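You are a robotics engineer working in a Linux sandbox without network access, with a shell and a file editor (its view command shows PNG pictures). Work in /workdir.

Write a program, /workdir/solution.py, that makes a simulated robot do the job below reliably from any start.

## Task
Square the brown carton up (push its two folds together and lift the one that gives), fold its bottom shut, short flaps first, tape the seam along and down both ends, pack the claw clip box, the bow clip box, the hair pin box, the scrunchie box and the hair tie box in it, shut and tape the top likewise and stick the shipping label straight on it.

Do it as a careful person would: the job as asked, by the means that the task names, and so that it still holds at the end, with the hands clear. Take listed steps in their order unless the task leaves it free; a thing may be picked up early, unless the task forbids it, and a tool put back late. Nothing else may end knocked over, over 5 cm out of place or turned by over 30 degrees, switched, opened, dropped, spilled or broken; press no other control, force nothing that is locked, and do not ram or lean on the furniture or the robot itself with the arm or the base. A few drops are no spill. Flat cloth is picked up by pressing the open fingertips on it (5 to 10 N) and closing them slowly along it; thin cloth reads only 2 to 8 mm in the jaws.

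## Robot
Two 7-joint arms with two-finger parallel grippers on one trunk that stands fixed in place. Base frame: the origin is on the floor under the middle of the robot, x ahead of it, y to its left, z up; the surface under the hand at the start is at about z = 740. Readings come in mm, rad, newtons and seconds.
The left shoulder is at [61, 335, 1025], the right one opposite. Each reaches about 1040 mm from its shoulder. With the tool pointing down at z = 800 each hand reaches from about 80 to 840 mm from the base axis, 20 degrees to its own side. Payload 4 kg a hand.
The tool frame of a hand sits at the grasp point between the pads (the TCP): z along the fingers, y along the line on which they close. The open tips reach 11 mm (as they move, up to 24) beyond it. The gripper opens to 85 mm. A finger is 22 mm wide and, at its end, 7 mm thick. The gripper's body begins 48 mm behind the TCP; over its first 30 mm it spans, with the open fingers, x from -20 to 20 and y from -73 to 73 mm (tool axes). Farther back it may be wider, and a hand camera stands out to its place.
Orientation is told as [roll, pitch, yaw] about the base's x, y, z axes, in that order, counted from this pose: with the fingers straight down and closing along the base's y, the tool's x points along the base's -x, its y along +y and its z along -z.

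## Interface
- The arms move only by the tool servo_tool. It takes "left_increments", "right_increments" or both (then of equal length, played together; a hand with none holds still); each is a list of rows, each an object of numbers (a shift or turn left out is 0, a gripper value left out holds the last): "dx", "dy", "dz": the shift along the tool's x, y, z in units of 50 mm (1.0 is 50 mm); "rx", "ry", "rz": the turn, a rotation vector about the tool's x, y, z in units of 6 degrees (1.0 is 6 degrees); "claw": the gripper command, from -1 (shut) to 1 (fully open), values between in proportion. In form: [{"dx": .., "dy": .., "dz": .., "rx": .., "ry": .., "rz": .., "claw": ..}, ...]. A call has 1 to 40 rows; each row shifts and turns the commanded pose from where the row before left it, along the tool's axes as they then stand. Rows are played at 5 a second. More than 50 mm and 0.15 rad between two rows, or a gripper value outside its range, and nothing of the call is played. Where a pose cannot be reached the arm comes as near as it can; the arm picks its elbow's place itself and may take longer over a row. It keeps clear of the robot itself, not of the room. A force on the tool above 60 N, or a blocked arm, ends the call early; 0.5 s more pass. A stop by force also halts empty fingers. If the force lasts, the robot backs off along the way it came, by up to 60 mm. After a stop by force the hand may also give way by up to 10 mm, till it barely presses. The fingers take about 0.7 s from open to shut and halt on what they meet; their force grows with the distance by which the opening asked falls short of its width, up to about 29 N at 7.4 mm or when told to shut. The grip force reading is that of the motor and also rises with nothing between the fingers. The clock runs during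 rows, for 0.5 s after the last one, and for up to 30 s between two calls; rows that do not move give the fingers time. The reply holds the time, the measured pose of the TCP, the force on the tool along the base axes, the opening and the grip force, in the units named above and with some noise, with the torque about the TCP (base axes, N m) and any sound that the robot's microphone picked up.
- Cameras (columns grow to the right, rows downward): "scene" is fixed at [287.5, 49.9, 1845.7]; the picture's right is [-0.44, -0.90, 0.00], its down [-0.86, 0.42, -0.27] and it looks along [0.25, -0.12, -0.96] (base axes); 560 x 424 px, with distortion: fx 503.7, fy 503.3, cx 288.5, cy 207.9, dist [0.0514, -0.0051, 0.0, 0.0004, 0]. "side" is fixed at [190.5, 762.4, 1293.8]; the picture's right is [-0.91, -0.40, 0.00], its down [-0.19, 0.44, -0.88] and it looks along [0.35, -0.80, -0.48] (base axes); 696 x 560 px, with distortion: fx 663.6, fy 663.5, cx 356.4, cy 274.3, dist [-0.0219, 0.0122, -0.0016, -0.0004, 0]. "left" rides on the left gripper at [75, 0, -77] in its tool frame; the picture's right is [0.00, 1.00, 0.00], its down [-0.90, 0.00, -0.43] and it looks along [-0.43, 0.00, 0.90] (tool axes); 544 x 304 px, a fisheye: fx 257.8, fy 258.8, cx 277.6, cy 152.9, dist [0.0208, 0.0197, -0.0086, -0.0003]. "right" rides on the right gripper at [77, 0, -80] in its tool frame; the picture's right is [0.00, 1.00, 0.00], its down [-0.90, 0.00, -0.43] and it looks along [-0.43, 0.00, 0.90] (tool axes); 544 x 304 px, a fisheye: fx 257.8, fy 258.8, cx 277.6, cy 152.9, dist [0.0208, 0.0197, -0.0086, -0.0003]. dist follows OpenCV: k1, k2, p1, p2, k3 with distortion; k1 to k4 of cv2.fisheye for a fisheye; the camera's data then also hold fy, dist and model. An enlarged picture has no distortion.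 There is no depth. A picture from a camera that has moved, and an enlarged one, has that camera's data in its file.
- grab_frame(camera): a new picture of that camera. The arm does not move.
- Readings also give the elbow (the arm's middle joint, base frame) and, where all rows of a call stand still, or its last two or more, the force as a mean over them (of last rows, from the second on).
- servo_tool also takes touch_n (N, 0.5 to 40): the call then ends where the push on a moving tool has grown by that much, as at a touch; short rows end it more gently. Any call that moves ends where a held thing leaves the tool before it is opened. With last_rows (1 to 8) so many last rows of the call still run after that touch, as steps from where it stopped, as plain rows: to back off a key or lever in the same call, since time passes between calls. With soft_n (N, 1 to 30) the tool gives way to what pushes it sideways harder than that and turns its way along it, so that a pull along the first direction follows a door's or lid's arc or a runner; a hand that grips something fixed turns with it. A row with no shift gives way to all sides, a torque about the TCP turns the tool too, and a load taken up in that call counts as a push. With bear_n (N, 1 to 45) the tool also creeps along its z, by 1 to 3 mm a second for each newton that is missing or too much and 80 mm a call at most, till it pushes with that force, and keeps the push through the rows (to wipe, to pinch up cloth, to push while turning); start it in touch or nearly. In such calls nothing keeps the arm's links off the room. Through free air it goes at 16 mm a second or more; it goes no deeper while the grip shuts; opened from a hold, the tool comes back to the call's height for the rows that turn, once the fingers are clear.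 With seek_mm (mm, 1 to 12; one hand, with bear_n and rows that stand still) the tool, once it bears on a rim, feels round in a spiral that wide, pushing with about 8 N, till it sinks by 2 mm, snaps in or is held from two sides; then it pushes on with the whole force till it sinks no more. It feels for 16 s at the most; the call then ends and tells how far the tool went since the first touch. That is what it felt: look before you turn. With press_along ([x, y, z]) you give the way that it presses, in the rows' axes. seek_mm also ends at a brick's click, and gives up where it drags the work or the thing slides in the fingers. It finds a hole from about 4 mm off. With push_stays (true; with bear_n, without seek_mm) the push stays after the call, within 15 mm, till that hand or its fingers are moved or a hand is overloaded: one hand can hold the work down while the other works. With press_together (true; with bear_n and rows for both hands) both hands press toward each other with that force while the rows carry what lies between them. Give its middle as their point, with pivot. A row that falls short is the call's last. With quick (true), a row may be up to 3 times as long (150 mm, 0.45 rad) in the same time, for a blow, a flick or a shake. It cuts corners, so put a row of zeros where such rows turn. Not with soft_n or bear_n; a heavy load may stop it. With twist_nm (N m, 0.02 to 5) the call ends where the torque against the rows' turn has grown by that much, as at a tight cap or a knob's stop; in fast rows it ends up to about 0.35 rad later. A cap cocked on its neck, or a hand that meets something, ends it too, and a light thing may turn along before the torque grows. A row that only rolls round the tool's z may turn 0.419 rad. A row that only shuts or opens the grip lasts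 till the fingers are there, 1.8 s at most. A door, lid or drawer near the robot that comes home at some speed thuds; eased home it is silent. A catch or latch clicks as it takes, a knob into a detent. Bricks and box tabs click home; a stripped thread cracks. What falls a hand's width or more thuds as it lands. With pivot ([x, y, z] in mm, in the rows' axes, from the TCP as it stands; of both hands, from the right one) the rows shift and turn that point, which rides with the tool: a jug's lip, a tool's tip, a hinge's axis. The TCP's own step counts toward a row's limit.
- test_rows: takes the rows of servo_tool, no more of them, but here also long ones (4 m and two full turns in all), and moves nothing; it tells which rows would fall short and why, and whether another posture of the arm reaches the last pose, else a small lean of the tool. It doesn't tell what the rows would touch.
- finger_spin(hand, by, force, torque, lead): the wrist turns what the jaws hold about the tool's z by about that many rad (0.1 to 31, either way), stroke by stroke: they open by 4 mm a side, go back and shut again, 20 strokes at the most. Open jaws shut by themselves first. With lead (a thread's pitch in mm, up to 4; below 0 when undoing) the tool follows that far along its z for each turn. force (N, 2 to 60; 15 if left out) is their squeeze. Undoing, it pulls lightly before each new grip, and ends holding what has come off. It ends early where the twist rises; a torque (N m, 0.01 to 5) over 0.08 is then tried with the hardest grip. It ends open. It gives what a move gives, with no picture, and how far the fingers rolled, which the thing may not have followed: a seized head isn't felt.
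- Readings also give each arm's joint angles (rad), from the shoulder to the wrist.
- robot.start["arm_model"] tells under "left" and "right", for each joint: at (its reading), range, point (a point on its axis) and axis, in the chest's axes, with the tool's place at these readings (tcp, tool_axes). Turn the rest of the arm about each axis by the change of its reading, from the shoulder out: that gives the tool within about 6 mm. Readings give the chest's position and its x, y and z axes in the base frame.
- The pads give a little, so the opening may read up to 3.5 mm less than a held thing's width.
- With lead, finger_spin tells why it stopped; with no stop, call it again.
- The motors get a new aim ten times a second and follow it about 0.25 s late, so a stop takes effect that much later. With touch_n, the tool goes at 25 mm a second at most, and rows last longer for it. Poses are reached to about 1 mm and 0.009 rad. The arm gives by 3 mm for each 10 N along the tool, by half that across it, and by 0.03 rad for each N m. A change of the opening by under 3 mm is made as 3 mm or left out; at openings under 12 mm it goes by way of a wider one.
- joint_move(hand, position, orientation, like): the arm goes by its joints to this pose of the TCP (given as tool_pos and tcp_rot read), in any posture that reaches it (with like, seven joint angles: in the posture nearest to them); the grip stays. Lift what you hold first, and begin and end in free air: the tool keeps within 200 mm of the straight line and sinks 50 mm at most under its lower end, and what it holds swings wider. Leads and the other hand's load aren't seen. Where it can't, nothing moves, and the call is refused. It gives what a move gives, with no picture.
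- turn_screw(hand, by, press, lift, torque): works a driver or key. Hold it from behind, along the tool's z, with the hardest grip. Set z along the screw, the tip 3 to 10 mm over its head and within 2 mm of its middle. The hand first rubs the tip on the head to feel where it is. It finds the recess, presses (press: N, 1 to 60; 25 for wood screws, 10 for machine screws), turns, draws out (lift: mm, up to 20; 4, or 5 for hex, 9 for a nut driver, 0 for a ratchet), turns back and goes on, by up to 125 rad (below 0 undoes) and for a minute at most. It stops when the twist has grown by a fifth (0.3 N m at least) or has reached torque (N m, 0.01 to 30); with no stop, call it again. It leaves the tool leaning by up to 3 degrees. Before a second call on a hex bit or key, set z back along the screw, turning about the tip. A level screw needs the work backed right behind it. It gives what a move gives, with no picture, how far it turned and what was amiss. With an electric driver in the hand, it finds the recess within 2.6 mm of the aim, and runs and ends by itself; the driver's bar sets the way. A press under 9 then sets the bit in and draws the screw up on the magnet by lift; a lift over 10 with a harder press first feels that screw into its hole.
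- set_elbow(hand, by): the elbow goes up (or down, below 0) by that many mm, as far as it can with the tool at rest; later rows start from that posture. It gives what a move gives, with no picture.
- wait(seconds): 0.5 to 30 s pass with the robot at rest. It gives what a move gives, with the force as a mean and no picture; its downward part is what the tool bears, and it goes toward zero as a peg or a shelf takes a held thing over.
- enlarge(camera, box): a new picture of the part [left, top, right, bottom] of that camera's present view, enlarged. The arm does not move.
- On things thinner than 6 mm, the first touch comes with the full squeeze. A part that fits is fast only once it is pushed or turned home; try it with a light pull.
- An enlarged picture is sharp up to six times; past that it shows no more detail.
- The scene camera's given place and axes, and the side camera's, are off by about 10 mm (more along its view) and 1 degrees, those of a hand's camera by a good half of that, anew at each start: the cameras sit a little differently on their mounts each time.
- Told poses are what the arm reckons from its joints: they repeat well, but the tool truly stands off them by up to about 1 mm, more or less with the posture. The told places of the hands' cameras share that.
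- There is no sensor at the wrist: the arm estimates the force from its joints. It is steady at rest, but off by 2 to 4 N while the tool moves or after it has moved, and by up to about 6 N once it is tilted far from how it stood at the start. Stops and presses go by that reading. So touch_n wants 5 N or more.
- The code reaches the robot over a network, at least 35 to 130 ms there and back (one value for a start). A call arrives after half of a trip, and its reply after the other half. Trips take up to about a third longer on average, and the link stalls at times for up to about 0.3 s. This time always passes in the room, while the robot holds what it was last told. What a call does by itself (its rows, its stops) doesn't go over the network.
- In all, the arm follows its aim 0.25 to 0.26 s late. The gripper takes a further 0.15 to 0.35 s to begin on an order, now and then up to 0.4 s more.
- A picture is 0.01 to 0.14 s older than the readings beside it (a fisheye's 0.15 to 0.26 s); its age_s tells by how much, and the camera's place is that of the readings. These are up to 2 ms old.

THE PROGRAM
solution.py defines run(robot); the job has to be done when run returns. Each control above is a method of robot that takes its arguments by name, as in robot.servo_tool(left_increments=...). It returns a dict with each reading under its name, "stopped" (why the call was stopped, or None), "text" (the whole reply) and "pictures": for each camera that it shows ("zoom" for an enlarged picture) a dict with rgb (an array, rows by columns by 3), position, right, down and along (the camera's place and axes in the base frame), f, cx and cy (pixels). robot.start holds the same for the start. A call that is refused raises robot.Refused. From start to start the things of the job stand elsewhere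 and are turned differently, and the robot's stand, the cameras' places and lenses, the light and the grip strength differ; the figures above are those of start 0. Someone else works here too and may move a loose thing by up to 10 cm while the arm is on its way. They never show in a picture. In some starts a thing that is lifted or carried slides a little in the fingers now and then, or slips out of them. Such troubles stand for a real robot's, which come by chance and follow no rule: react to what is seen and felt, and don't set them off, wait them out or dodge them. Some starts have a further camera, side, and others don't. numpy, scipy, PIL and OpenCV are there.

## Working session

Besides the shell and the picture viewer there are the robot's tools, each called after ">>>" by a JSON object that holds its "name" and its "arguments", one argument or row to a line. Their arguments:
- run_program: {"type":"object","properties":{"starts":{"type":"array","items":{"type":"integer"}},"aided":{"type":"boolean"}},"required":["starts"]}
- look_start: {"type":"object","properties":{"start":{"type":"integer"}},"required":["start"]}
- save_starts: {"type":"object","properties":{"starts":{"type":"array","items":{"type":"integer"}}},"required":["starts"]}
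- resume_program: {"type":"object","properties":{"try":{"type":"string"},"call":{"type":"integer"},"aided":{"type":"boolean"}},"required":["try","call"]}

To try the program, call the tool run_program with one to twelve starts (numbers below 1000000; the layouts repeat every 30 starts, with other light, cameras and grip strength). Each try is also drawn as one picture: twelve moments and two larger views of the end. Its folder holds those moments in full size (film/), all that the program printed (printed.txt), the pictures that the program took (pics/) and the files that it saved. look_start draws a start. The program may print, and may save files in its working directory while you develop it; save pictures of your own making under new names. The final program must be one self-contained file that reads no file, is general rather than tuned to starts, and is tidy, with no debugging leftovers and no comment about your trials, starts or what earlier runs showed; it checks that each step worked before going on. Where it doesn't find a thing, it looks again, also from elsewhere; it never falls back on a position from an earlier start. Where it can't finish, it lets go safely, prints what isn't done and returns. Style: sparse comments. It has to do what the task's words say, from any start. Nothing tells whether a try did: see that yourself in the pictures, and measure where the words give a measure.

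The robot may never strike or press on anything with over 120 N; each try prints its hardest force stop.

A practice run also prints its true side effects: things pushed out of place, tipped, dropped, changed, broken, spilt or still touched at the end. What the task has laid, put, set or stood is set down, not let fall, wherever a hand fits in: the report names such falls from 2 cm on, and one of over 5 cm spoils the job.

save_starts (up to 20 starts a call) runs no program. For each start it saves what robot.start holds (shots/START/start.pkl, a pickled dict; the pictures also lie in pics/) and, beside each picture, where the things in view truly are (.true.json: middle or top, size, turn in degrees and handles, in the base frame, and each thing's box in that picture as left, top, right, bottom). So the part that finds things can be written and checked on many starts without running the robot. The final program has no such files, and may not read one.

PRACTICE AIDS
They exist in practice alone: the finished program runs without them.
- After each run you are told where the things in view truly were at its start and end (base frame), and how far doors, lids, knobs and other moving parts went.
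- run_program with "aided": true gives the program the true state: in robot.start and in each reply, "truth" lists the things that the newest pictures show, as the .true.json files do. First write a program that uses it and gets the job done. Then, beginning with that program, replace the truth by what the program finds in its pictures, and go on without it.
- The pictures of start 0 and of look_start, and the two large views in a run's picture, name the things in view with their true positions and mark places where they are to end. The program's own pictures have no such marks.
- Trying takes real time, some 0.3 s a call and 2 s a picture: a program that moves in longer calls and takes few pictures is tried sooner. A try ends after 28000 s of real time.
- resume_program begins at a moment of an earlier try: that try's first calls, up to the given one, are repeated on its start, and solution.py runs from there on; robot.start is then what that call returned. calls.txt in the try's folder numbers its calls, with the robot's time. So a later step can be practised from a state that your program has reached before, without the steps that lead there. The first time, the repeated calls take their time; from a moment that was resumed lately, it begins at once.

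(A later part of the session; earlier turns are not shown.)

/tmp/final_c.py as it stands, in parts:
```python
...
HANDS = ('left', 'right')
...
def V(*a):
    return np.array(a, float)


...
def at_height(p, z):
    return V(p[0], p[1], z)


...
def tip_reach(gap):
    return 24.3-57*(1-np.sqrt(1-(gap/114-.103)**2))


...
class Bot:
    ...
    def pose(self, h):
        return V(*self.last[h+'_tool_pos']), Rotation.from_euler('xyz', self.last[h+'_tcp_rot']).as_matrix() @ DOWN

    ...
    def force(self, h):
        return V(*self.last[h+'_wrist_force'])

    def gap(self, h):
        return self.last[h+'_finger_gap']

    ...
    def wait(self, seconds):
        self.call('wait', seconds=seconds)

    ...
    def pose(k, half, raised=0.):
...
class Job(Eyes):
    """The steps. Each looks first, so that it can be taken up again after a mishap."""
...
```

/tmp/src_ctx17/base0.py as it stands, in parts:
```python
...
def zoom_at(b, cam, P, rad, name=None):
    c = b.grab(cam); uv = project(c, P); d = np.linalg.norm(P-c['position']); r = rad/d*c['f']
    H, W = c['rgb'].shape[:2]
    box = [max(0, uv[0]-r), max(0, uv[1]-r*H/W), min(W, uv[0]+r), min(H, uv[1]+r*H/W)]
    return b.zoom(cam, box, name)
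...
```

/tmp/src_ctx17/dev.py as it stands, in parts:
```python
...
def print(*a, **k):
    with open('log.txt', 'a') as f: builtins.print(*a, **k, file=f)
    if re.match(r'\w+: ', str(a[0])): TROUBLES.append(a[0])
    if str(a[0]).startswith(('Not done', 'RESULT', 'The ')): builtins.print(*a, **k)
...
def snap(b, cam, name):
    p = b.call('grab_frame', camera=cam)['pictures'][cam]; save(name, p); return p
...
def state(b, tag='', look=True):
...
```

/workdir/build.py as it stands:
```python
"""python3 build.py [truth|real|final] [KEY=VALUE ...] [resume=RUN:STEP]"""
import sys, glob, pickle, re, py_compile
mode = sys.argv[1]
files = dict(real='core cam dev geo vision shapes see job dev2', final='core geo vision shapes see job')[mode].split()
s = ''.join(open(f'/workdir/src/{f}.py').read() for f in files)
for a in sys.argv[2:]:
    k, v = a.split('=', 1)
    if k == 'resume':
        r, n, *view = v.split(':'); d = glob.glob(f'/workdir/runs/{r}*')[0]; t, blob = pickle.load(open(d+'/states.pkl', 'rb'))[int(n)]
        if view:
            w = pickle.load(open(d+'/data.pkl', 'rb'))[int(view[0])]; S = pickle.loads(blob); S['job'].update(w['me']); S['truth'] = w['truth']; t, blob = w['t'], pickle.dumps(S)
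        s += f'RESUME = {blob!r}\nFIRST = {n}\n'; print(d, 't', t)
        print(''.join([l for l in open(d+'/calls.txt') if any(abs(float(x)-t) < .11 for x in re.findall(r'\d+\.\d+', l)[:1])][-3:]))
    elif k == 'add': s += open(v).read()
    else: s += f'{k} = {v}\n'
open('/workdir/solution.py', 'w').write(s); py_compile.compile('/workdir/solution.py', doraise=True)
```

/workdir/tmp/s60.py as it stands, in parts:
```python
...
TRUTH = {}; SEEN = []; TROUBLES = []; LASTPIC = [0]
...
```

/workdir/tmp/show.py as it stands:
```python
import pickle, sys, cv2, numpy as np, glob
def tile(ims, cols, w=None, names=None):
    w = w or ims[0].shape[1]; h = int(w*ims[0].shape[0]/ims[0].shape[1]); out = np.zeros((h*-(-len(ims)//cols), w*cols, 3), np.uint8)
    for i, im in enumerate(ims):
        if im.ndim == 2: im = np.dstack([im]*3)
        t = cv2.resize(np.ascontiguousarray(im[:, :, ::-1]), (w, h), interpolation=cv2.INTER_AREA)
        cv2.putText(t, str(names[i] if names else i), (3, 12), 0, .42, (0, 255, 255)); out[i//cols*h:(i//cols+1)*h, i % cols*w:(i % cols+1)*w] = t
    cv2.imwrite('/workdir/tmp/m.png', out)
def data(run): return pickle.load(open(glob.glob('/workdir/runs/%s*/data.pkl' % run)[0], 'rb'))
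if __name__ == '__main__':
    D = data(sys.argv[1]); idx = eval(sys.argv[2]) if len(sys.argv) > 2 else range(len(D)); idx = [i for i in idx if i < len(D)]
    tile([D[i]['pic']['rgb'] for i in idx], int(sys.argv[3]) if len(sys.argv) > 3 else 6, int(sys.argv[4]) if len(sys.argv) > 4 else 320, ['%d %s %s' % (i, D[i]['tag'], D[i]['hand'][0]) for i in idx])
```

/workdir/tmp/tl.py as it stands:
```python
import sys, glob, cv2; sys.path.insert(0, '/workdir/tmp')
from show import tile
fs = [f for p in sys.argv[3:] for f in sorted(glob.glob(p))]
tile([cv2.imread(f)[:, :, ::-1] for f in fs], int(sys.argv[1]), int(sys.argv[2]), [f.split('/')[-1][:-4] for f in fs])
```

View /workdir/tmp/m.png

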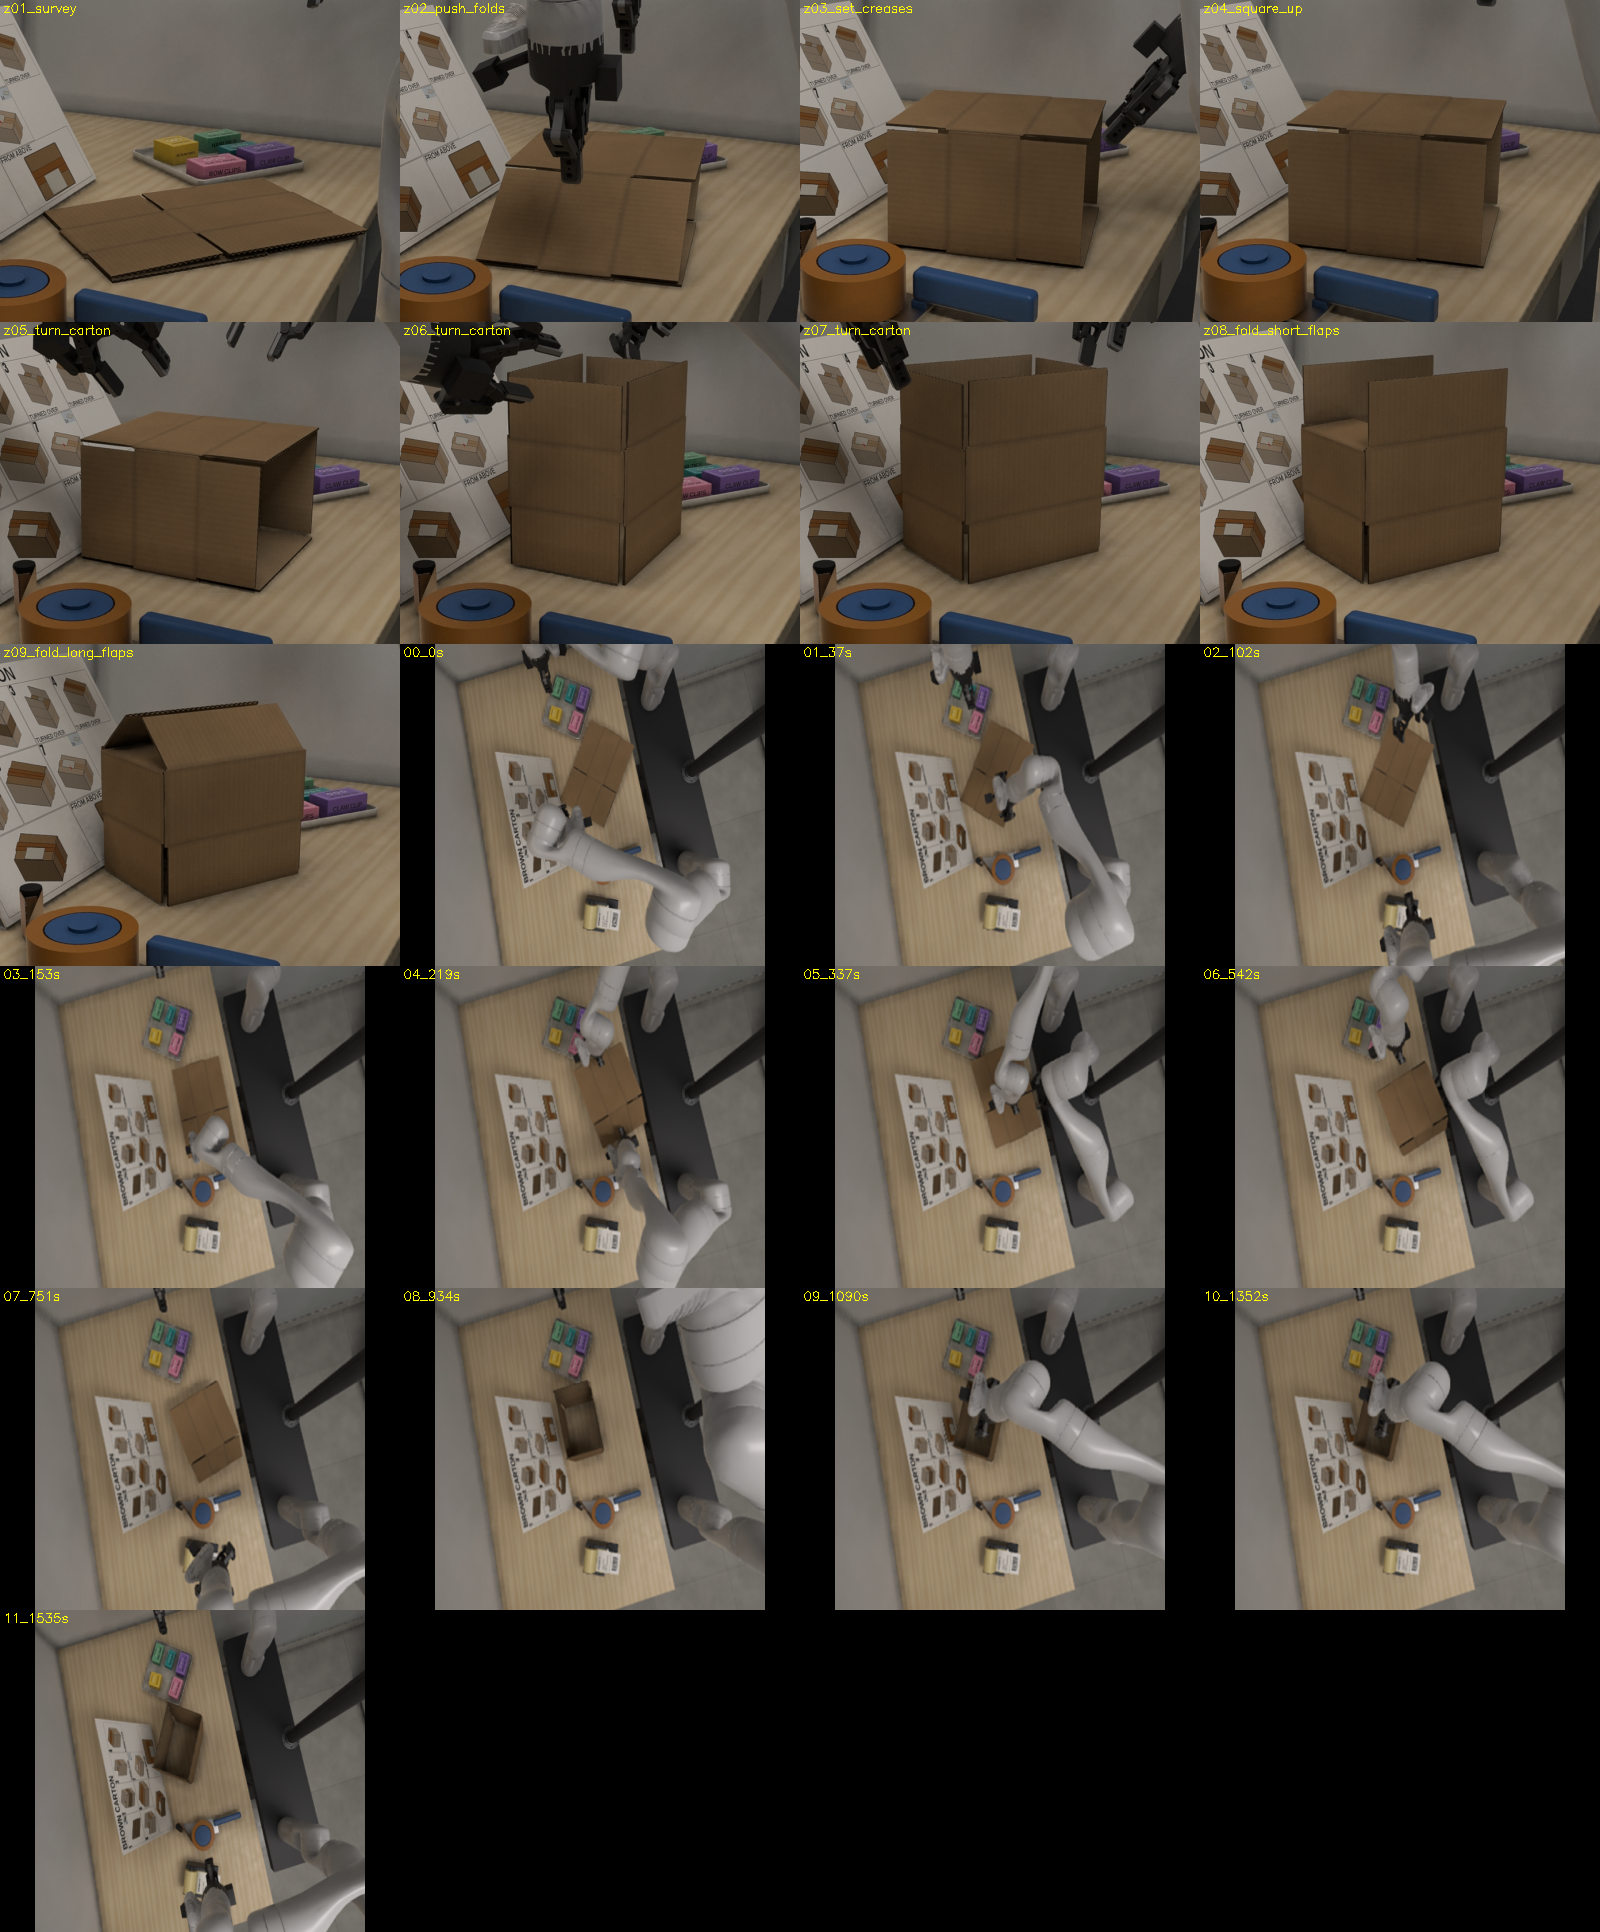

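```bash
cd /workdir && cat > exp/peek.py <<'EOF'

def run(robot):
    b = Job(robot)
    for k in range(1):
        b.wait(.5)
        state(b, 'peek')
        for h in HANDS:
            p, R = b.pose(h); builtins.print(h, p+R[:, 2]*tip_reach(b.gap(h)), b.force(h), b.gap(h))
        builtins.print(open('log.txt').read())
        c = V(*TRUTH['brown carton']['centre'])
        zoom_at(b, 'side', at_height(c, 800), 260, 'a%d' % k)
        zoom_at(b, 'scene', at_height(c, 800), 300, 'b%d' % k)
        snap(b, 'left', 'c%d' % k); snap(b, 'right', 'd%d' % k)
EOF
python3 build.py real add=exp/peek.py
```

```text
(no output)
```

>>> {"name": "resume_program", "arguments": {
  "try": "101_start452",
  "call": 130,
  "aided": true
}}

```text
start 452: the program ran to its end; ended at 247 s after 8 calls; force stops 0; side effects: ct carton front bottom is still touched; ct carton back bottom is still touched; picture: runs/103_start452/film.png
truly, at the start (base frame, mm): brown carton middle [441.0, -56.0, 742.0], turned -131.0 degrees; claw clip box middle [390.0, -412.0, 761.0], turned 58.0 degrees; brown carton inside top [411.0, -30.0, 818.0], turned -131.0 degrees; bow clip box middle [447.0, -331.0, 757.0], turned 53.0 degrees; hair pin box middle [445.0, -453.0, 754.0], turned 54.0 degrees; scrunchie box middle [536.0, -384.0, 761.0], turned 60.0 degrees; hair tie box middle [499.0, -487.0, 758.0], turned 57.0 degrees; shipping label middle [471.0, 407.0, 815.0], turned -112.0 degrees; carton leaflet middle [692.0, -15.0, 873.0], turned -87.0 degrees; white order tray middle [472.0, -408.0, 747.0], turned 56.0 degrees; brown carton left wall middle [461.0, -33.0, 748.0], turned to 2.0 degrees (shut 90.0, open 0.0); brown carton left bottom flap middle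 [400.0, 19.0, 748.0], turned to 0.0 degrees (shut 90.0, open 0.0); blue tape gun middle [417.0, 235.0, 769.0], turned 0.0 degrees; brown carton left top flap middle [522.0, -85.0, 748.0], turned to 0.0 degrees (shut 90.0, open 0.0); brown carton front bottom flap middle [378.0, -1.0, 742.0], turned to 0.0 degrees (shut 90.0, open 0.0); brown carton front top flap middle [505.0, -110.0, 742.0], turned to 0.0 degrees (shut 90.0, open 0.0)
truly, at the end (base frame, mm): brown carton middle [329.0, -26.0, 742.0], turned -82.0 degrees; claw clip box middle [390.0, -412.0, 761.0], turned 58.0 degrees; brown carton inside top [290.0, -32.0, 819.0], turned -82.0 degrees; bow clip box middle [447.0, -331.0, 757.0], turned 53.0 degrees; hair pin box middle [445.0, -453.0, 754.0], turned 54.0 degrees; scrunchie box middle [536.0, -384.0, 761.0], turned 60.0 degrees; hair tie box middle [499.0, -487.0, 758.0], turned 57.0 degrees; shipping label middle [471.0, 407.0, 815.0], turned -112.0 degrees; brown carton front bottom flap middle [246.0, -38.0, 742.0], turned to -0.1 degrees (shut 90.0, open 0.0); brown carton left bottom flap middle [245.0, -3.0, 770.0], turned to -0.0 degrees (shut 90.0, open 0.0); brown carton right wall middle [355.0, -201.0, 767.0], turned to 19.2 degrees (shut 90.0, open 0.0); brown carton back wall middle [350.0, -166.0, 795.0], turned to 160.8 degrees (shut 90.0, open 0.0); brown carton right top flap middle [434.0, -189.0, 766.0], turned to -0.0 degrees (shut 90.0, open 0.0); brown carton right bottom flap middle [276.0, -212.0, 767.0], turned to 0.0 degrees (shut 90.0, open 0.0); brown carton left wall middle [324.0, 9.0, 770.0], turned to 19.2 degrees (shut 90.0, open 0.0); brown carton back bottom flap middle [267.0, -178.0, 795.0], turned to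 0.7 degrees (shut 90.0, open 0.0)
truly, parts that move: brown carton left wall turns from 90 (shut) to 0 (open) degrees: 2 at the start, 2 to 63.1 on the way, 19.2 at the end; brown carton left bottom flap turns from 90 (shut) to 0 (open) degrees: 0 at the start, 0 to 0 on the way, -0 at the end; brown carton left top flap turns from 90 (shut) to 0 (open) degrees: 0 at the start, 0 to 0 on the way, 0 at the end; brown carton front bottom flap turns from 90 (shut) to 0 (open) degrees: 0 at the start, -0.1 to 0 on the way, -0.1 at the end; brown carton front top flap turns from 90 (shut) to 0 (open) degrees: 0 at the start, 0 to 0.1 on the way, 0.1 at the end; brown carton back top flap turns from 90 (shut) to 0 (open) degrees: 0 at the start, 0 to 0 on the way, -0 at the end; brown carton back wall turns from 90 (shut) to 0 (open) degrees: 178 at the start, 116.9 to 178 on the way, 160.8 at the end; brown carton back bottom flap turns from 90 (shut) to 0 (open) degrees: 0 at the start, 0 to 0.7 on the way, 0.7 at the end
left [216.1 -51.7 748.6] [-2.9  3.  10. ] 60.8
right [ 370.4 -283.2  799.7] [-0.2 -0.4  3.5] 0.0
peek t=246 l[-3,3,10] r[0,0,4] bw=161 lw=19 | c[329,-26,742] y-82 t0
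```

```bash
cd /workdir && cp /tmp/final_c.py solution.py && python3 tmp/tl.py 3 520 'runs/103_start452/[a-d]0.png' 'runs/101_start452/film/0[34]*.png' 'runs/101_start452/pics/1[01]*.png'
```

```text
(no output)
```

View /workdir/tmp/m.png

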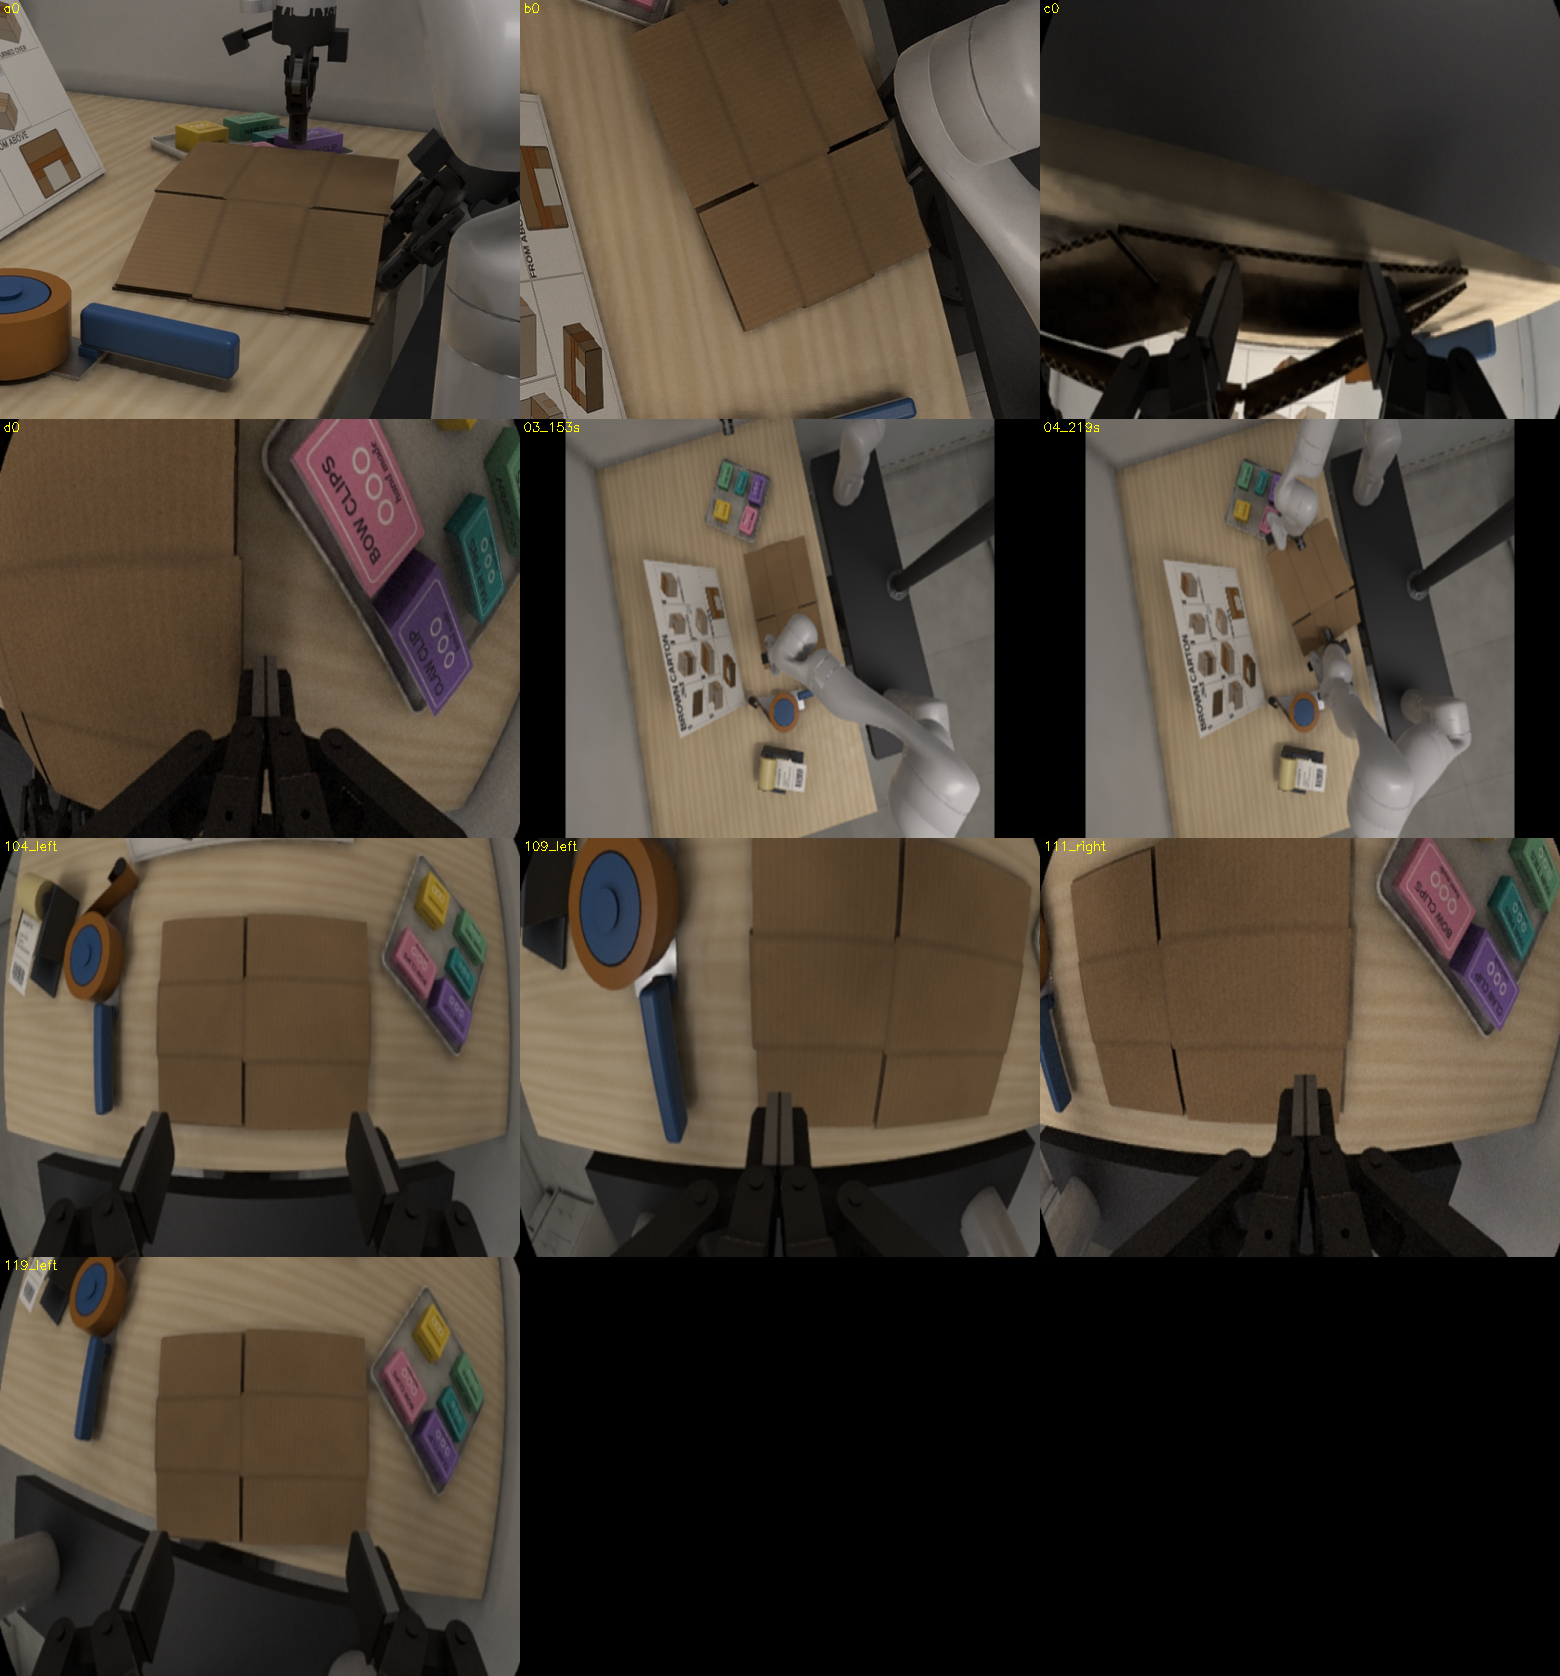

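```bash
cd /workdir && python3 build.py real add=exp/peek.py
```

```text
(no output)
```

>>> {"name": "resume_program", "arguments": {
  "try": "101_start452",
  "call": 112,
  "aided": true
}}

```text
start 452: the program ran to its end; ended at 216 s after 8 calls; force stops 0; side effects: ct carton left is still touched; ct carton back is still touched; picture: runs/104_start452/film.png
truly, at the start (base frame, mm): brown carton middle [441.0, -56.0, 742.0], turned -131.0 degrees; claw clip box middle [390.0, -412.0, 761.0], turned 58.0 degrees; brown carton inside top [411.0, -30.0, 818.0], turned -131.0 degrees; bow clip box middle [447.0, -331.0, 757.0], turned 53.0 degrees; hair pin box middle [445.0, -453.0, 754.0], turned 54.0 degrees; scrunchie box middle [536.0, -384.0, 761.0], turned 60.0 degrees; hair tie box middle [499.0, -487.0, 758.0], turned 57.0 degrees; shipping label middle [471.0, 407.0, 815.0], turned -112.0 degrees; carton leaflet middle [692.0, -15.0, 873.0], turned -87.0 degrees; white order tray middle [472.0, -408.0, 747.0], turned 56.0 degrees; brown carton left wall middle [461.0, -33.0, 748.0], turned to 2.0 degrees (shut 90.0, open 0.0); brown carton left bottom flap middle [400.0, 19.0, 748.0], turned to 0.0 degrees (shut 90.0, open 0.0); blue tape gun middle [417.0, 235.0, 769.0], turned 0.0 degrees; brown carton left top flap middle [522.0, -85.0, 748.0], turned to 0.0 degrees (shut 90.0, open 0.0); brown carton front bottom flap middle [378.0, -1.0, 742.0], turned to 0.0 degrees (shut 90.0, open 0.0); brown carton front top flap middle [505.0, -110.0, 742.0], turned to 0.0 degrees (shut 90.0, open 0.0)
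truly, at the end (base frame, mm): brown carton middle [317.0, -24.0, 742.0], turned -78.0 degrees; claw clip box middle [390.0, -412.0, 761.0], turned 58.0 degrees; bow clip box middle [447.0, -331.0, 757.0], turned 53.0 degrees; hair pin box middle [445.0, -453.0, 754.0], turned 54.0 degrees; scrunchie box middle [536.0, -384.0, 761.0], turned 60.0 degrees; hair tie box middle [499.0, -487.0, 758.0], turned 57.0 degrees; shipping label middle [471.0, 407.0, 815.0], turned -112.0 degrees; brown carton left wall middle [302.0, 47.0, 811.0], turned to 63.2 degrees (shut 90.0, open 0.0); brown carton right wall middle [345.0, -162.0, 810.0], turned to 63.2 degrees (shut 90.0, open 0.0); brown carton left top flap middle [381.0, 63.0, 811.0], turned to 0.0 degrees (shut 90.0, open 0.0); brown carton left bottom flap middle [224.0, 31.0, 811.0], turned to -0.0 degrees (shut 90.0, open 0.0); brown carton back wall middle [330.0, -90.0, 879.0], turned to 116.8 degrees (shut 90.0, open 0.0); brown carton right top flap middle [423.0, -145.0, 810.0], turned to -0.0 degrees (shut 90.0, open 0.0); brown carton right bottom flap middle [267.0, -178.0, 810.0], turned to 0.0 degrees (shut 90.0, open 0.0); brown carton back top flap middle [413.0, -73.0, 879.0], turned to -0.0 degrees (shut 90.0, open 0.0); brown carton back bottom flap middle [248.0, -107.0, 879.0], turned to -0.0 degrees (shut 90.0, open 0.0)
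truly, parts that move: brown carton left wall turns from 90 (shut) to 0 (open) degrees: 2 at the start, 2 to 63.2 on the way, 63.2 at the end; brown carton left bottom flap turns from 90 (shut) to 0 (open) degrees: 0 at the start, 0 to 0 on the way, -0 at the end; brown carton left top flap turns from 90 (shut) to 0 (open) degrees: 0 at the start, 0 to 0 on the way, 0 at the end; brown carton front bottom flap turns from 90 (shut) to 0 (open) degrees: 0 at the start, 0 to 0 on the way, 0 at the end; brown carton front top flap turns from 90 (shut) to 0 (open) degrees: 0 at the start, 0 to 0.1 on the way, 0 at the end; brown carton back top flap turns from 90 (shut) to 0 (open) degrees: 0 at the start, 0 to 0 on the way, -0 at the end; brown carton back wall turns from 90 (shut) to 0 (open) degrees: 178 at the start, 116.8 to 178 on the way, 116.8 at the end; brown carton back bottom flap turns from 90 (shut) to 0 (open) degrees: 0 at the start, 0 to 0 on the way, -0 at the end
left [293.2  86.6 744.7] [-3.5 14.2  0.9] 0.0
right [ 356.5 -204.9  876. ] [  4.6 -13.2  20. ] 0.0
peek t=215 l[-4,14,1] r[5,-13,20] bw=117 lw=63 | c[317,-24,742] y-78 t0
```

>>> {"name": "resume_program", "arguments": {
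  "try": "101_start452",
  "call": 113,
  "aided": true
}}

```text
start 452: the program ran to its end; ended at 220 s after 8 calls; force stops 0; side effects: ct carton left is still touched; ct carton right is still touched; ct carton back is still touched; picture: runs/105_start452/film.png
truly, at the start (base frame, mm): brown carton middle [441.0, -56.0, 742.0], turned -131.0 degrees; claw clip box middle [390.0, -412.0, 761.0], turned 58.0 degrees; brown carton inside top [411.0, -30.0, 818.0], turned -131.0 degrees; bow clip box middle [447.0, -331.0, 757.0], turned 53.0 degrees; hair pin box middle [445.0, -453.0, 754.0], turned 54.0 degrees; scrunchie box middle [536.0, -384.0, 761.0], turned 60.0 degrees; hair tie box middle [499.0, -487.0, 758.0], turned 57.0 degrees; shipping label middle [471.0, 407.0, 815.0], turned -112.0 degrees; carton leaflet middle [692.0, -15.0, 873.0], turned -87.0 degrees; white order tray middle [472.0, -408.0, 747.0], turned 56.0 degrees; brown carton left wall middle [461.0, -33.0, 748.0], turned to 2.0 degrees (shut 90.0, open 0.0); brown carton left bottom flap middle [400.0, 19.0, 748.0], turned to 0.0 degrees (shut 90.0, open 0.0); blue tape gun middle [417.0, 235.0, 769.0], turned 0.0 degrees; brown carton left top flap middle [522.0, -85.0, 748.0], turned to 0.0 degrees (shut 90.0, open 0.0); brown carton front bottom flap middle [378.0, -1.0, 742.0], turned to 0.0 degrees (shut 90.0, open 0.0); brown carton front top flap middle [505.0, -110.0, 742.0], turned to 0.0 degrees (shut 90.0, open 0.0)
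truly, at the end (base frame, mm): brown carton middle [320.0, -30.0, 742.0], turned -79.0 degrees; claw clip box middle [390.0, -412.0, 761.0], turned 58.0 degrees; brown carton inside top [281.0, -38.0, 818.0], turned -79.0 degrees; bow clip box middle [447.0, -331.0, 757.0], turned 53.0 degrees; hair pin box middle [445.0, -453.0, 754.0], turned 54.0 degrees; scrunchie box middle [536.0, -384.0, 761.0], turned 60.0 degrees; hair tie box middle [499.0, -487.0, 758.0], turned 57.0 degrees; shipping label middle [471.0, 407.0, 815.0], turned -112.0 degrees; brown carton left wall middle [308.0, 29.0, 804.0], turned to 52.1 degrees (shut 90.0, open 0.0); brown carton right wall middle [349.0, -180.0, 802.0], turned to 52.1 degrees (shut 90.0, open 0.0); brown carton left top flap middle [386.0, 45.0, 804.0], turned to 0.0 degrees (shut 90.0, open 0.0); brown carton left bottom flap middle [230.0, 14.0, 804.0], turned to -0.0 degrees (shut 90.0, open 0.0); brown carton back wall middle [338.0, -120.0, 864.0], turned to 127.9 degrees (shut 90.0, open 0.0); brown carton right top flap middle [428.0, -164.0, 802.0], turned to -0.0 degrees (shut 90.0, open 0.0); brown carton right bottom flap middle [271.0, -195.0, 802.0], turned to 0.0 degrees (shut 90.0, open 0.0); brown carton back top flap middle [420.0, -104.0, 864.0], turned to -0.0 degrees (shut 90.0, open 0.0)
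truly, parts that move: brown carton left wall turns from 90 (shut) to 0 (open) degrees: 2 at the start, 2 to 63.1 on the way, 52.1 at the end; brown carton left bottom flap turns from 90 (shut) to 0 (open) degrees: 0 at the start, 0 to 0 on the way, -0 at the end; brown carton left top flap turns from 90 (shut) to 0 (open) degrees: 0 at the start, 0 to 0 on the way, 0 at the end; brown carton front bottom flap turns from 90 (shut) to 0 (open) degrees: 0 at the start, 0 to 0 on the way, 0 at the end; brown carton front top flap turns from 90 (shut) to 0 (open) degrees: 0 at the start, 0 to 0 on the way, 0 at the end; brown carton right wall turns from 90 (shut) to 0 (open) degrees: 63.1 at the start, 52.1 to 63.1 on the way, 52.1 at the end; brown carton back wall turns from 90 (shut) to 0 (open) degrees: 116.9 at the start, 116.9 to 127.9 on the way, 127.9 at the end; brown carton right top flap turns from 90 (shut) to 0 (open) degrees: -0 at the start, -0 to -0 on the way, -0 at the end
left [297.3  79.4 746. ] [-2.6  4.2  2.2] 0.0
right [ 363.5 -236.5  855.5] [ 1.3 -6.4  8.9] 0.0
peek t=220 l[-3,4,2] r[1,-6,9] bw=128 lw=52 rw=52 | c[320,-30,742] y-79 t0
```

```bash
cd /workdir && cp /tmp/final_c.py solution.py && python3 tmp/tl.py 4 420 'runs/104_start452/[a-d]0.png' 'runs/105_start452/[a-d]0.png'
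```

```text
(no output)
```

View /workdir/tmp/m.png

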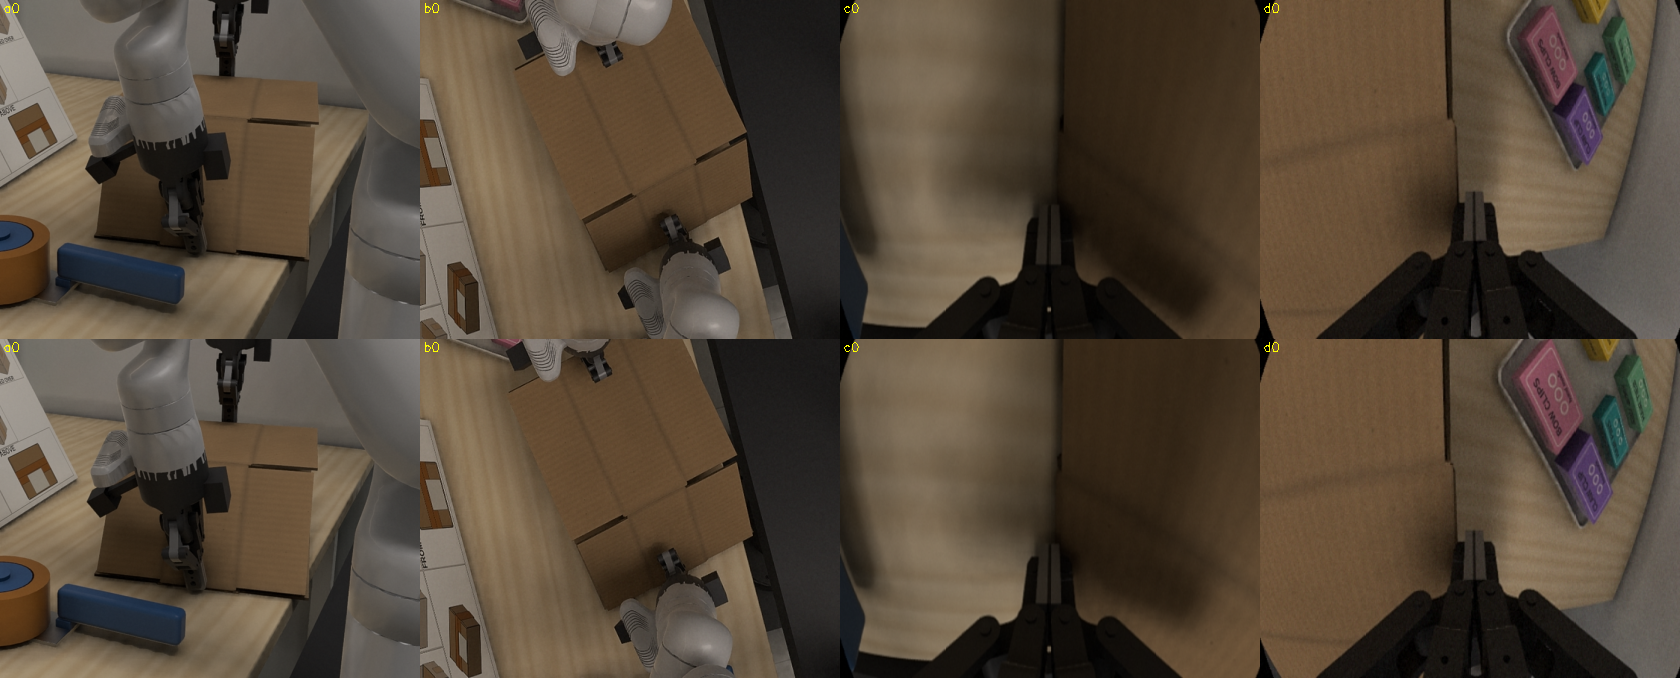

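```bash
cd /workdir && grep -h -A1 "^push_folds" runs/0[6-9]*/log.txt | grep -o "shear [0-9]*" | sort | uniq -c | sort -k3 -n | tr '\n' ';'; echo; grep -h -v " jm " runs/0[6-9]*/log.txt | grep -A3 "^push_folds" | grep -o "shear [0-9]*" | awk '{print $2}' | sort -n | uniq -c | tr '\n' ';'; echo; grep -h -v " jm " runs/0[6-9]*/log.txt | grep -A1 "^set_creases" | grep -o "shear [0-9]*" | awk '{print $2}' | sort -n | uniq -c | tr '\n' ';'; echo; cat off.py; cat runs/101_start452/pics/296_right.json; cat src/vision.py
```

```text
      6 shear 30;     12 shear 31;     15 shear 32;     11 shear 33;     12 shear 34;      4 shear 35;      2 shear 36;      2 shear 37;
      8 1;      6 2;      1 5;      1 10;      3 12;      1 13;      4 14;      1 15;      1 18;      7 30;     13 31;     22 32;     16 33;     18 34;      9 35;      2 36;      2 37;      3 85;      5 86;      5 87;      8 88;      1 89;      1 166;
      2 4;      1 5;      1 10;      3 12;      1 13;      5 14;      1 15;      1 81;      4 85;      8 86;     18 87;     22 88;      8 89;      3 90;      1 166;
import pickle, json, sys, types
def load(*files):
    g = {}
    exec(''.join(open(f).read() for f in files), g); return g
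class Fake:
    class Refused(Exception): pass
    def __init__(s, k): s.start = pickle.load(open(f'/workdir/shots/{k}/start.pkl', 'rb'))
def truth(k):
    import glob
    T = {}
    for f in sorted(glob.glob(f'/workdir/shots/{k}/pics/*.true.json')):
        for t in json.load(open(f))['things']: T[t['name']] = t
    return T
{"position": [439.9, -173.4, 1080.6], "right": [0.2089, -0.9779, -0.0004], "down": [-0.8838, -0.1889, 0.428], "along": [-0.4187, -0.0891, -0.9037], "f": 257.8, "cx": 277.6, "cy": 152.9, "fy": 258.8, "dist": [0.0208, 0.0197, -0.0086, -0.0003], "model": "fisheye", "age_s": 0.24}

# Pictures

# Hue and its tolerance, least and most strength of colour, all told from the grey that goes with the table's wood.
COLOURS = {'grey': (0, 360, -1, .15), 'white': (0, 360, -1, .15), 'wood': (8, 25, .15, .4), 'card': (5, 11, .4, 9),
           'tape': (2, 11, .75, 9), 'blue': (182, 14, .25, 9), 'claw clip box': (233, 25, .17, 9),
           'bow clip box': (-53, 25, .15, 9), 'hair pin box': (156, 14, .25, 9), 'scrunchie box': (22, 8, .5, 9),
           'hair tie box': (118, 22, .14, 9)}
MAP_CORNER, MAP_CELL = V(120, -860, 0), 3.
MAP = MAP_CORNER+MAP_CELL*np.moveaxis(np.mgrid[:340, :560, :1][..., 0], 0, -1)


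def block(x, y, z):
    return V(*[(a, b, c) for a in x for b in y for c in z])


def cuboid(size):
    return block(*np.outer(size, (-.5, .5)))


def drum(x, y, radius, z):
    return V(*[(x+radius*np.cos(a), y+radius*np.sin(a), c) for a in np.arange(32)*np.pi/16 for c in z])


def ramp(x, width):
    return np.clip(.5+x/width, 0, 1)


class View:
    """A hand camera's picture, the rays of its pixels and their colours."""

    def __init__(self, picture, pose, gap):
        self.rgb, self.pose, self.gap = picture['rgb'], pose, gap
        self.told = picture['position'], np.column_stack([picture[k] for k in ('right', 'down', 'along')])
        self.focus, self.centre, self.bend = V(picture['f'], picture['fy']), V(picture['cx'], picture['cy']), V(*picture['dist'])
        self.local = self.unbend(np.dstack(np.indices(self.rgb.shape[:2])[::-1]))
        r, g, b = np.log(cv2.GaussianBlur(np.float32(self.rgb), (0, 0), .8)+3).transpose(2, 0, 1)
        self.light, self.tint = (r+g+b)/3, r-b+1j*(g-(r+b)/2)
        self.bright = ramp(self.light-np.percentile(self.light, 80)+.5, .3)
        self.settle(np.zeros(6), 0, 30)

    def unbend(self, pixels):
        d = (pixels-self.centre)/self.focus
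        angles = np.linspace(0, 1.3, 200)
        r = norm(d)[..., None]+1e-9
        angle = np.interp(r, angles*np.polyval([*self.bend[::-1], 1], angles**2), angles)
        return np.concatenate([d/r*np.sin(angle), np.cos(angle)], -1)

    def mounted(self, error):
        p, R = self.told
        return p+R @ error[:3], R @ Rotation.from_rotvec(error[3:]*DEG).as_matrix()

    def settle(self, error, wood, margin=3):
        """Takes the error of the camera's mount and the tint of the wood into account."""
        self.place, self.axes = self.mounted(error)
        self.rays = np.float32(self.local @ self.axes.T)
        colour = self.tint-wood+(.28+.04j)
        self.hue, self.strength = np.angle(colour)/DEG, np.abs(colour)
        half, (p, R) = self.gap/2, self.pose
        finger = block((-11, 11), (half, half+13), (-20, tip_reach(self.gap)))
        knuckle = np.r_[block((-14, 14), (half, half+25), [-18]), block((-20, 20), (0, half/5+62), [-55])]
        gripper = [p+(part*(1, side, 1)) @ R.T for part in (finger, knuckle) for side in (1, -1)]
        self.clear = self.outside(gripper, self.rays) > margin
        self.clear &= self.light > 2.5

    def within(self, low, high):
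        """The same view, without what lies beyond the table's corners."""
        part = copy(self)
        spots = (self.place+self.rays*(TABLE-self.place[2])/np.minimum(self.rays[..., 2:], -.01))[..., :2]
        part.clear = self.clear & np.all((spots > low[:2]+8) & (spots < high[:2]-8), -1)
        return part

    def outside(self, parts, rays):
        """How many pixels each ray passes outside of these convex parts."""
        nearest = np.inf
        for part in parts:
            d = unit(part-self.place)
            flat = d @ frame(d.mean(0), self.axes[:, 0]+.3*self.axes[:, 1])
            rim = d[cv2.convexHull(np.float32(flat[:, :2]/flat[:, 2:]), returnPoints=False)[:, 0]]
            normals = np.cross(np.roll(rim, -1, 0), rim)
            nearest = np.minimum(nearest, (np.float32(unit(normals)) @ rays.reshape(-1, 3).T).max(0))
        return self.focus[0]*nearest.reshape(rays.shape[:-1])

    def share(self, *colours):
        total = np.zeros(self.hue.shape)
        for colour in colours:
            hue, tolerance, least, most = COLOURS[colour]
            total += np.minimum.reduce([ramp(tolerance-np.abs(wrap(self.hue-hue)), 6), ramp(self.strength-least, .1),
                                        ramp(most-self.strength, .1), self.bright+(colour != 'white')])
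        return np.minimum(total, 1)

    def pixels(self, P):
        d = (P-self.place) @ self.axes
        r = norm(d[..., :2])[..., None]+1e-9
        angle = np.minimum(np.arctan2(r, d[..., 2:]), 1.3)
        return np.float32(self.centre+self.focus*d[..., :2]/r*angle*np.polyval([*self.bend[::-1], 1], angle**2))

    def sample(self, image, P):
        return cv2.remap(np.float32(image), self.pixels(P).reshape(len(P), -1, 2), None, cv2.INTER_LINEAR).reshape(P.shape[:-1])


def wood_tint(views):
    """On the table, the wood's tint lies between that of grey things and that of card."""
    spots = MAP[100:220:4, 110:430:4]+TABLE*Z
    tints = np.concatenate([(v.sample(v.tint.real, spots)+1j*v.sample(v.tint.imag, spots))[v.sample(v.clear, spots) == 1]
                            for v in views])
    tints = tints[np.abs(tints.real-np.median(tints.real)) < .1]
    return np.median(tints.real)+1j*np.median(tints.imag)


def chart(views, z, *colours):
    """A map of how much of these colours the views show at the height z."""
    total = weight = 0
    for v in views:
        steep = v.clear*np.maximum(-v.rays[..., 2], 0)**4
        total, weight = total+v.sample(v.share(*colours)*steep, MAP+z*Z), weight+v.sample(steep, MAP+z*Z)
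    return total/(weight+.005)


def patches(mask):
    """The area, middle, yaw and width of each patch on a map."""
    mask = cv2.morphologyEx(cv2.morphologyEx(np.uint8(mask), cv2.MORPH_CLOSE, np.ones((3, 3))), cv2.MORPH_OPEN, np.ones((3, 3)))
    found = []
    for outline in cv2.findContours(mask, cv2.RETR_EXTERNAL, cv2.CHAIN_APPROX_SIMPLE)[0]:
        a, b, c, _ = MAP_CORNER+MAP_CELL*np.c_[cv2.boxPoints(cv2.minAreaRect(outline))[:, ::-1], np.zeros(4)]
        found.append((cv2.contourArea(outline)*MAP_CELL**2, (a+c)/2, bearing(max(a-b, c-b, key=norm)), min(norm(a-b), norm(c-b))))
    return found


def largest(views, z, *colours):
    found = patches(chart(views, z, *colours) > .5)
    if not found:
        raise Failed(f'no {colours[0]} in sight')
    return max(found, key=lambda patch: patch[0])


def fit(views, layers, model, guess, spread, warp=None):
    """Moves a model until its outlines lie on those in the views; also tells how well they agree.

    The model gives convex parts for each layer; a layer names its own colours and those that surely aren't its.
    """
    sheets = []
    for v in views:
        for k, (own, foreign) in enumerate(layers):
            seen = v.share(*own)
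            sheets.append((v, k, seen, v.clear & (seen+v.share(*foreign) > .6)))

    def outside(x, all_rays):
        parts = model(x)
        return [v.outside(warp(x, v, parts[k]) if warp else parts[k], rays) for (v, k, _, _), rays in zip(sheets, all_rays)]

    def near_outlines(x, width):
        step, picked = max(1, int(width/2)), []
        thinned, size = np.s_[::step, ::step], 2*int(2.5*width/step)+1
        for (v, _, seen, known), far in zip(sheets, outside(x, [s[0].rays[thinned] for s in sheets])):
            band = (cv2.morphologyEx(np.uint8(far < .7), cv2.MORPH_GRADIENT, np.ones((size, size))) > 0) & known[thinned]
            skip = band.sum()//1500+1
            picked.append([a[::skip] for a in (v.rays[thinned][band], seen[thinned][band], np.full(band.sum(), step*skip**.5))])
        rays, seen, weights = zip(*picked)
        return rays, np.concatenate(seen), np.concatenate(weights)

    def misfit(x, rays, seen, width):
        return .5-.5*np.tanh(np.concatenate(outside(x, rays))/width)-seen

    x = guess = V(*guess)
    for width in (10, 10, 5, 2.5, 1.2):
        rays, seen, weights = near_outlines(x, width)
        for _ in range(4):
            costs = V(*[np.r_[misfit(y, rays, seen, width)*weights/(3*width**.5), (y-guess)/spread]
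                        for y in [x, *(x+.05*np.eye(len(x)))]])
            step = np.linalg.lstsq((costs[1:]-costs[0]).T/.05, costs[0], rcond=None)[0]
            x = x-step/max(1, np.abs(step).max()/(2*width))
    rays, seen, _ = near_outlines(x, 2.4)
    far = np.concatenate(outside(x, rays))
    wrong = np.abs((far < 0)-seen)[np.abs(far) > 2]
    return x, 1-(wrong.sum()+20)/(len(wrong)+40)
```

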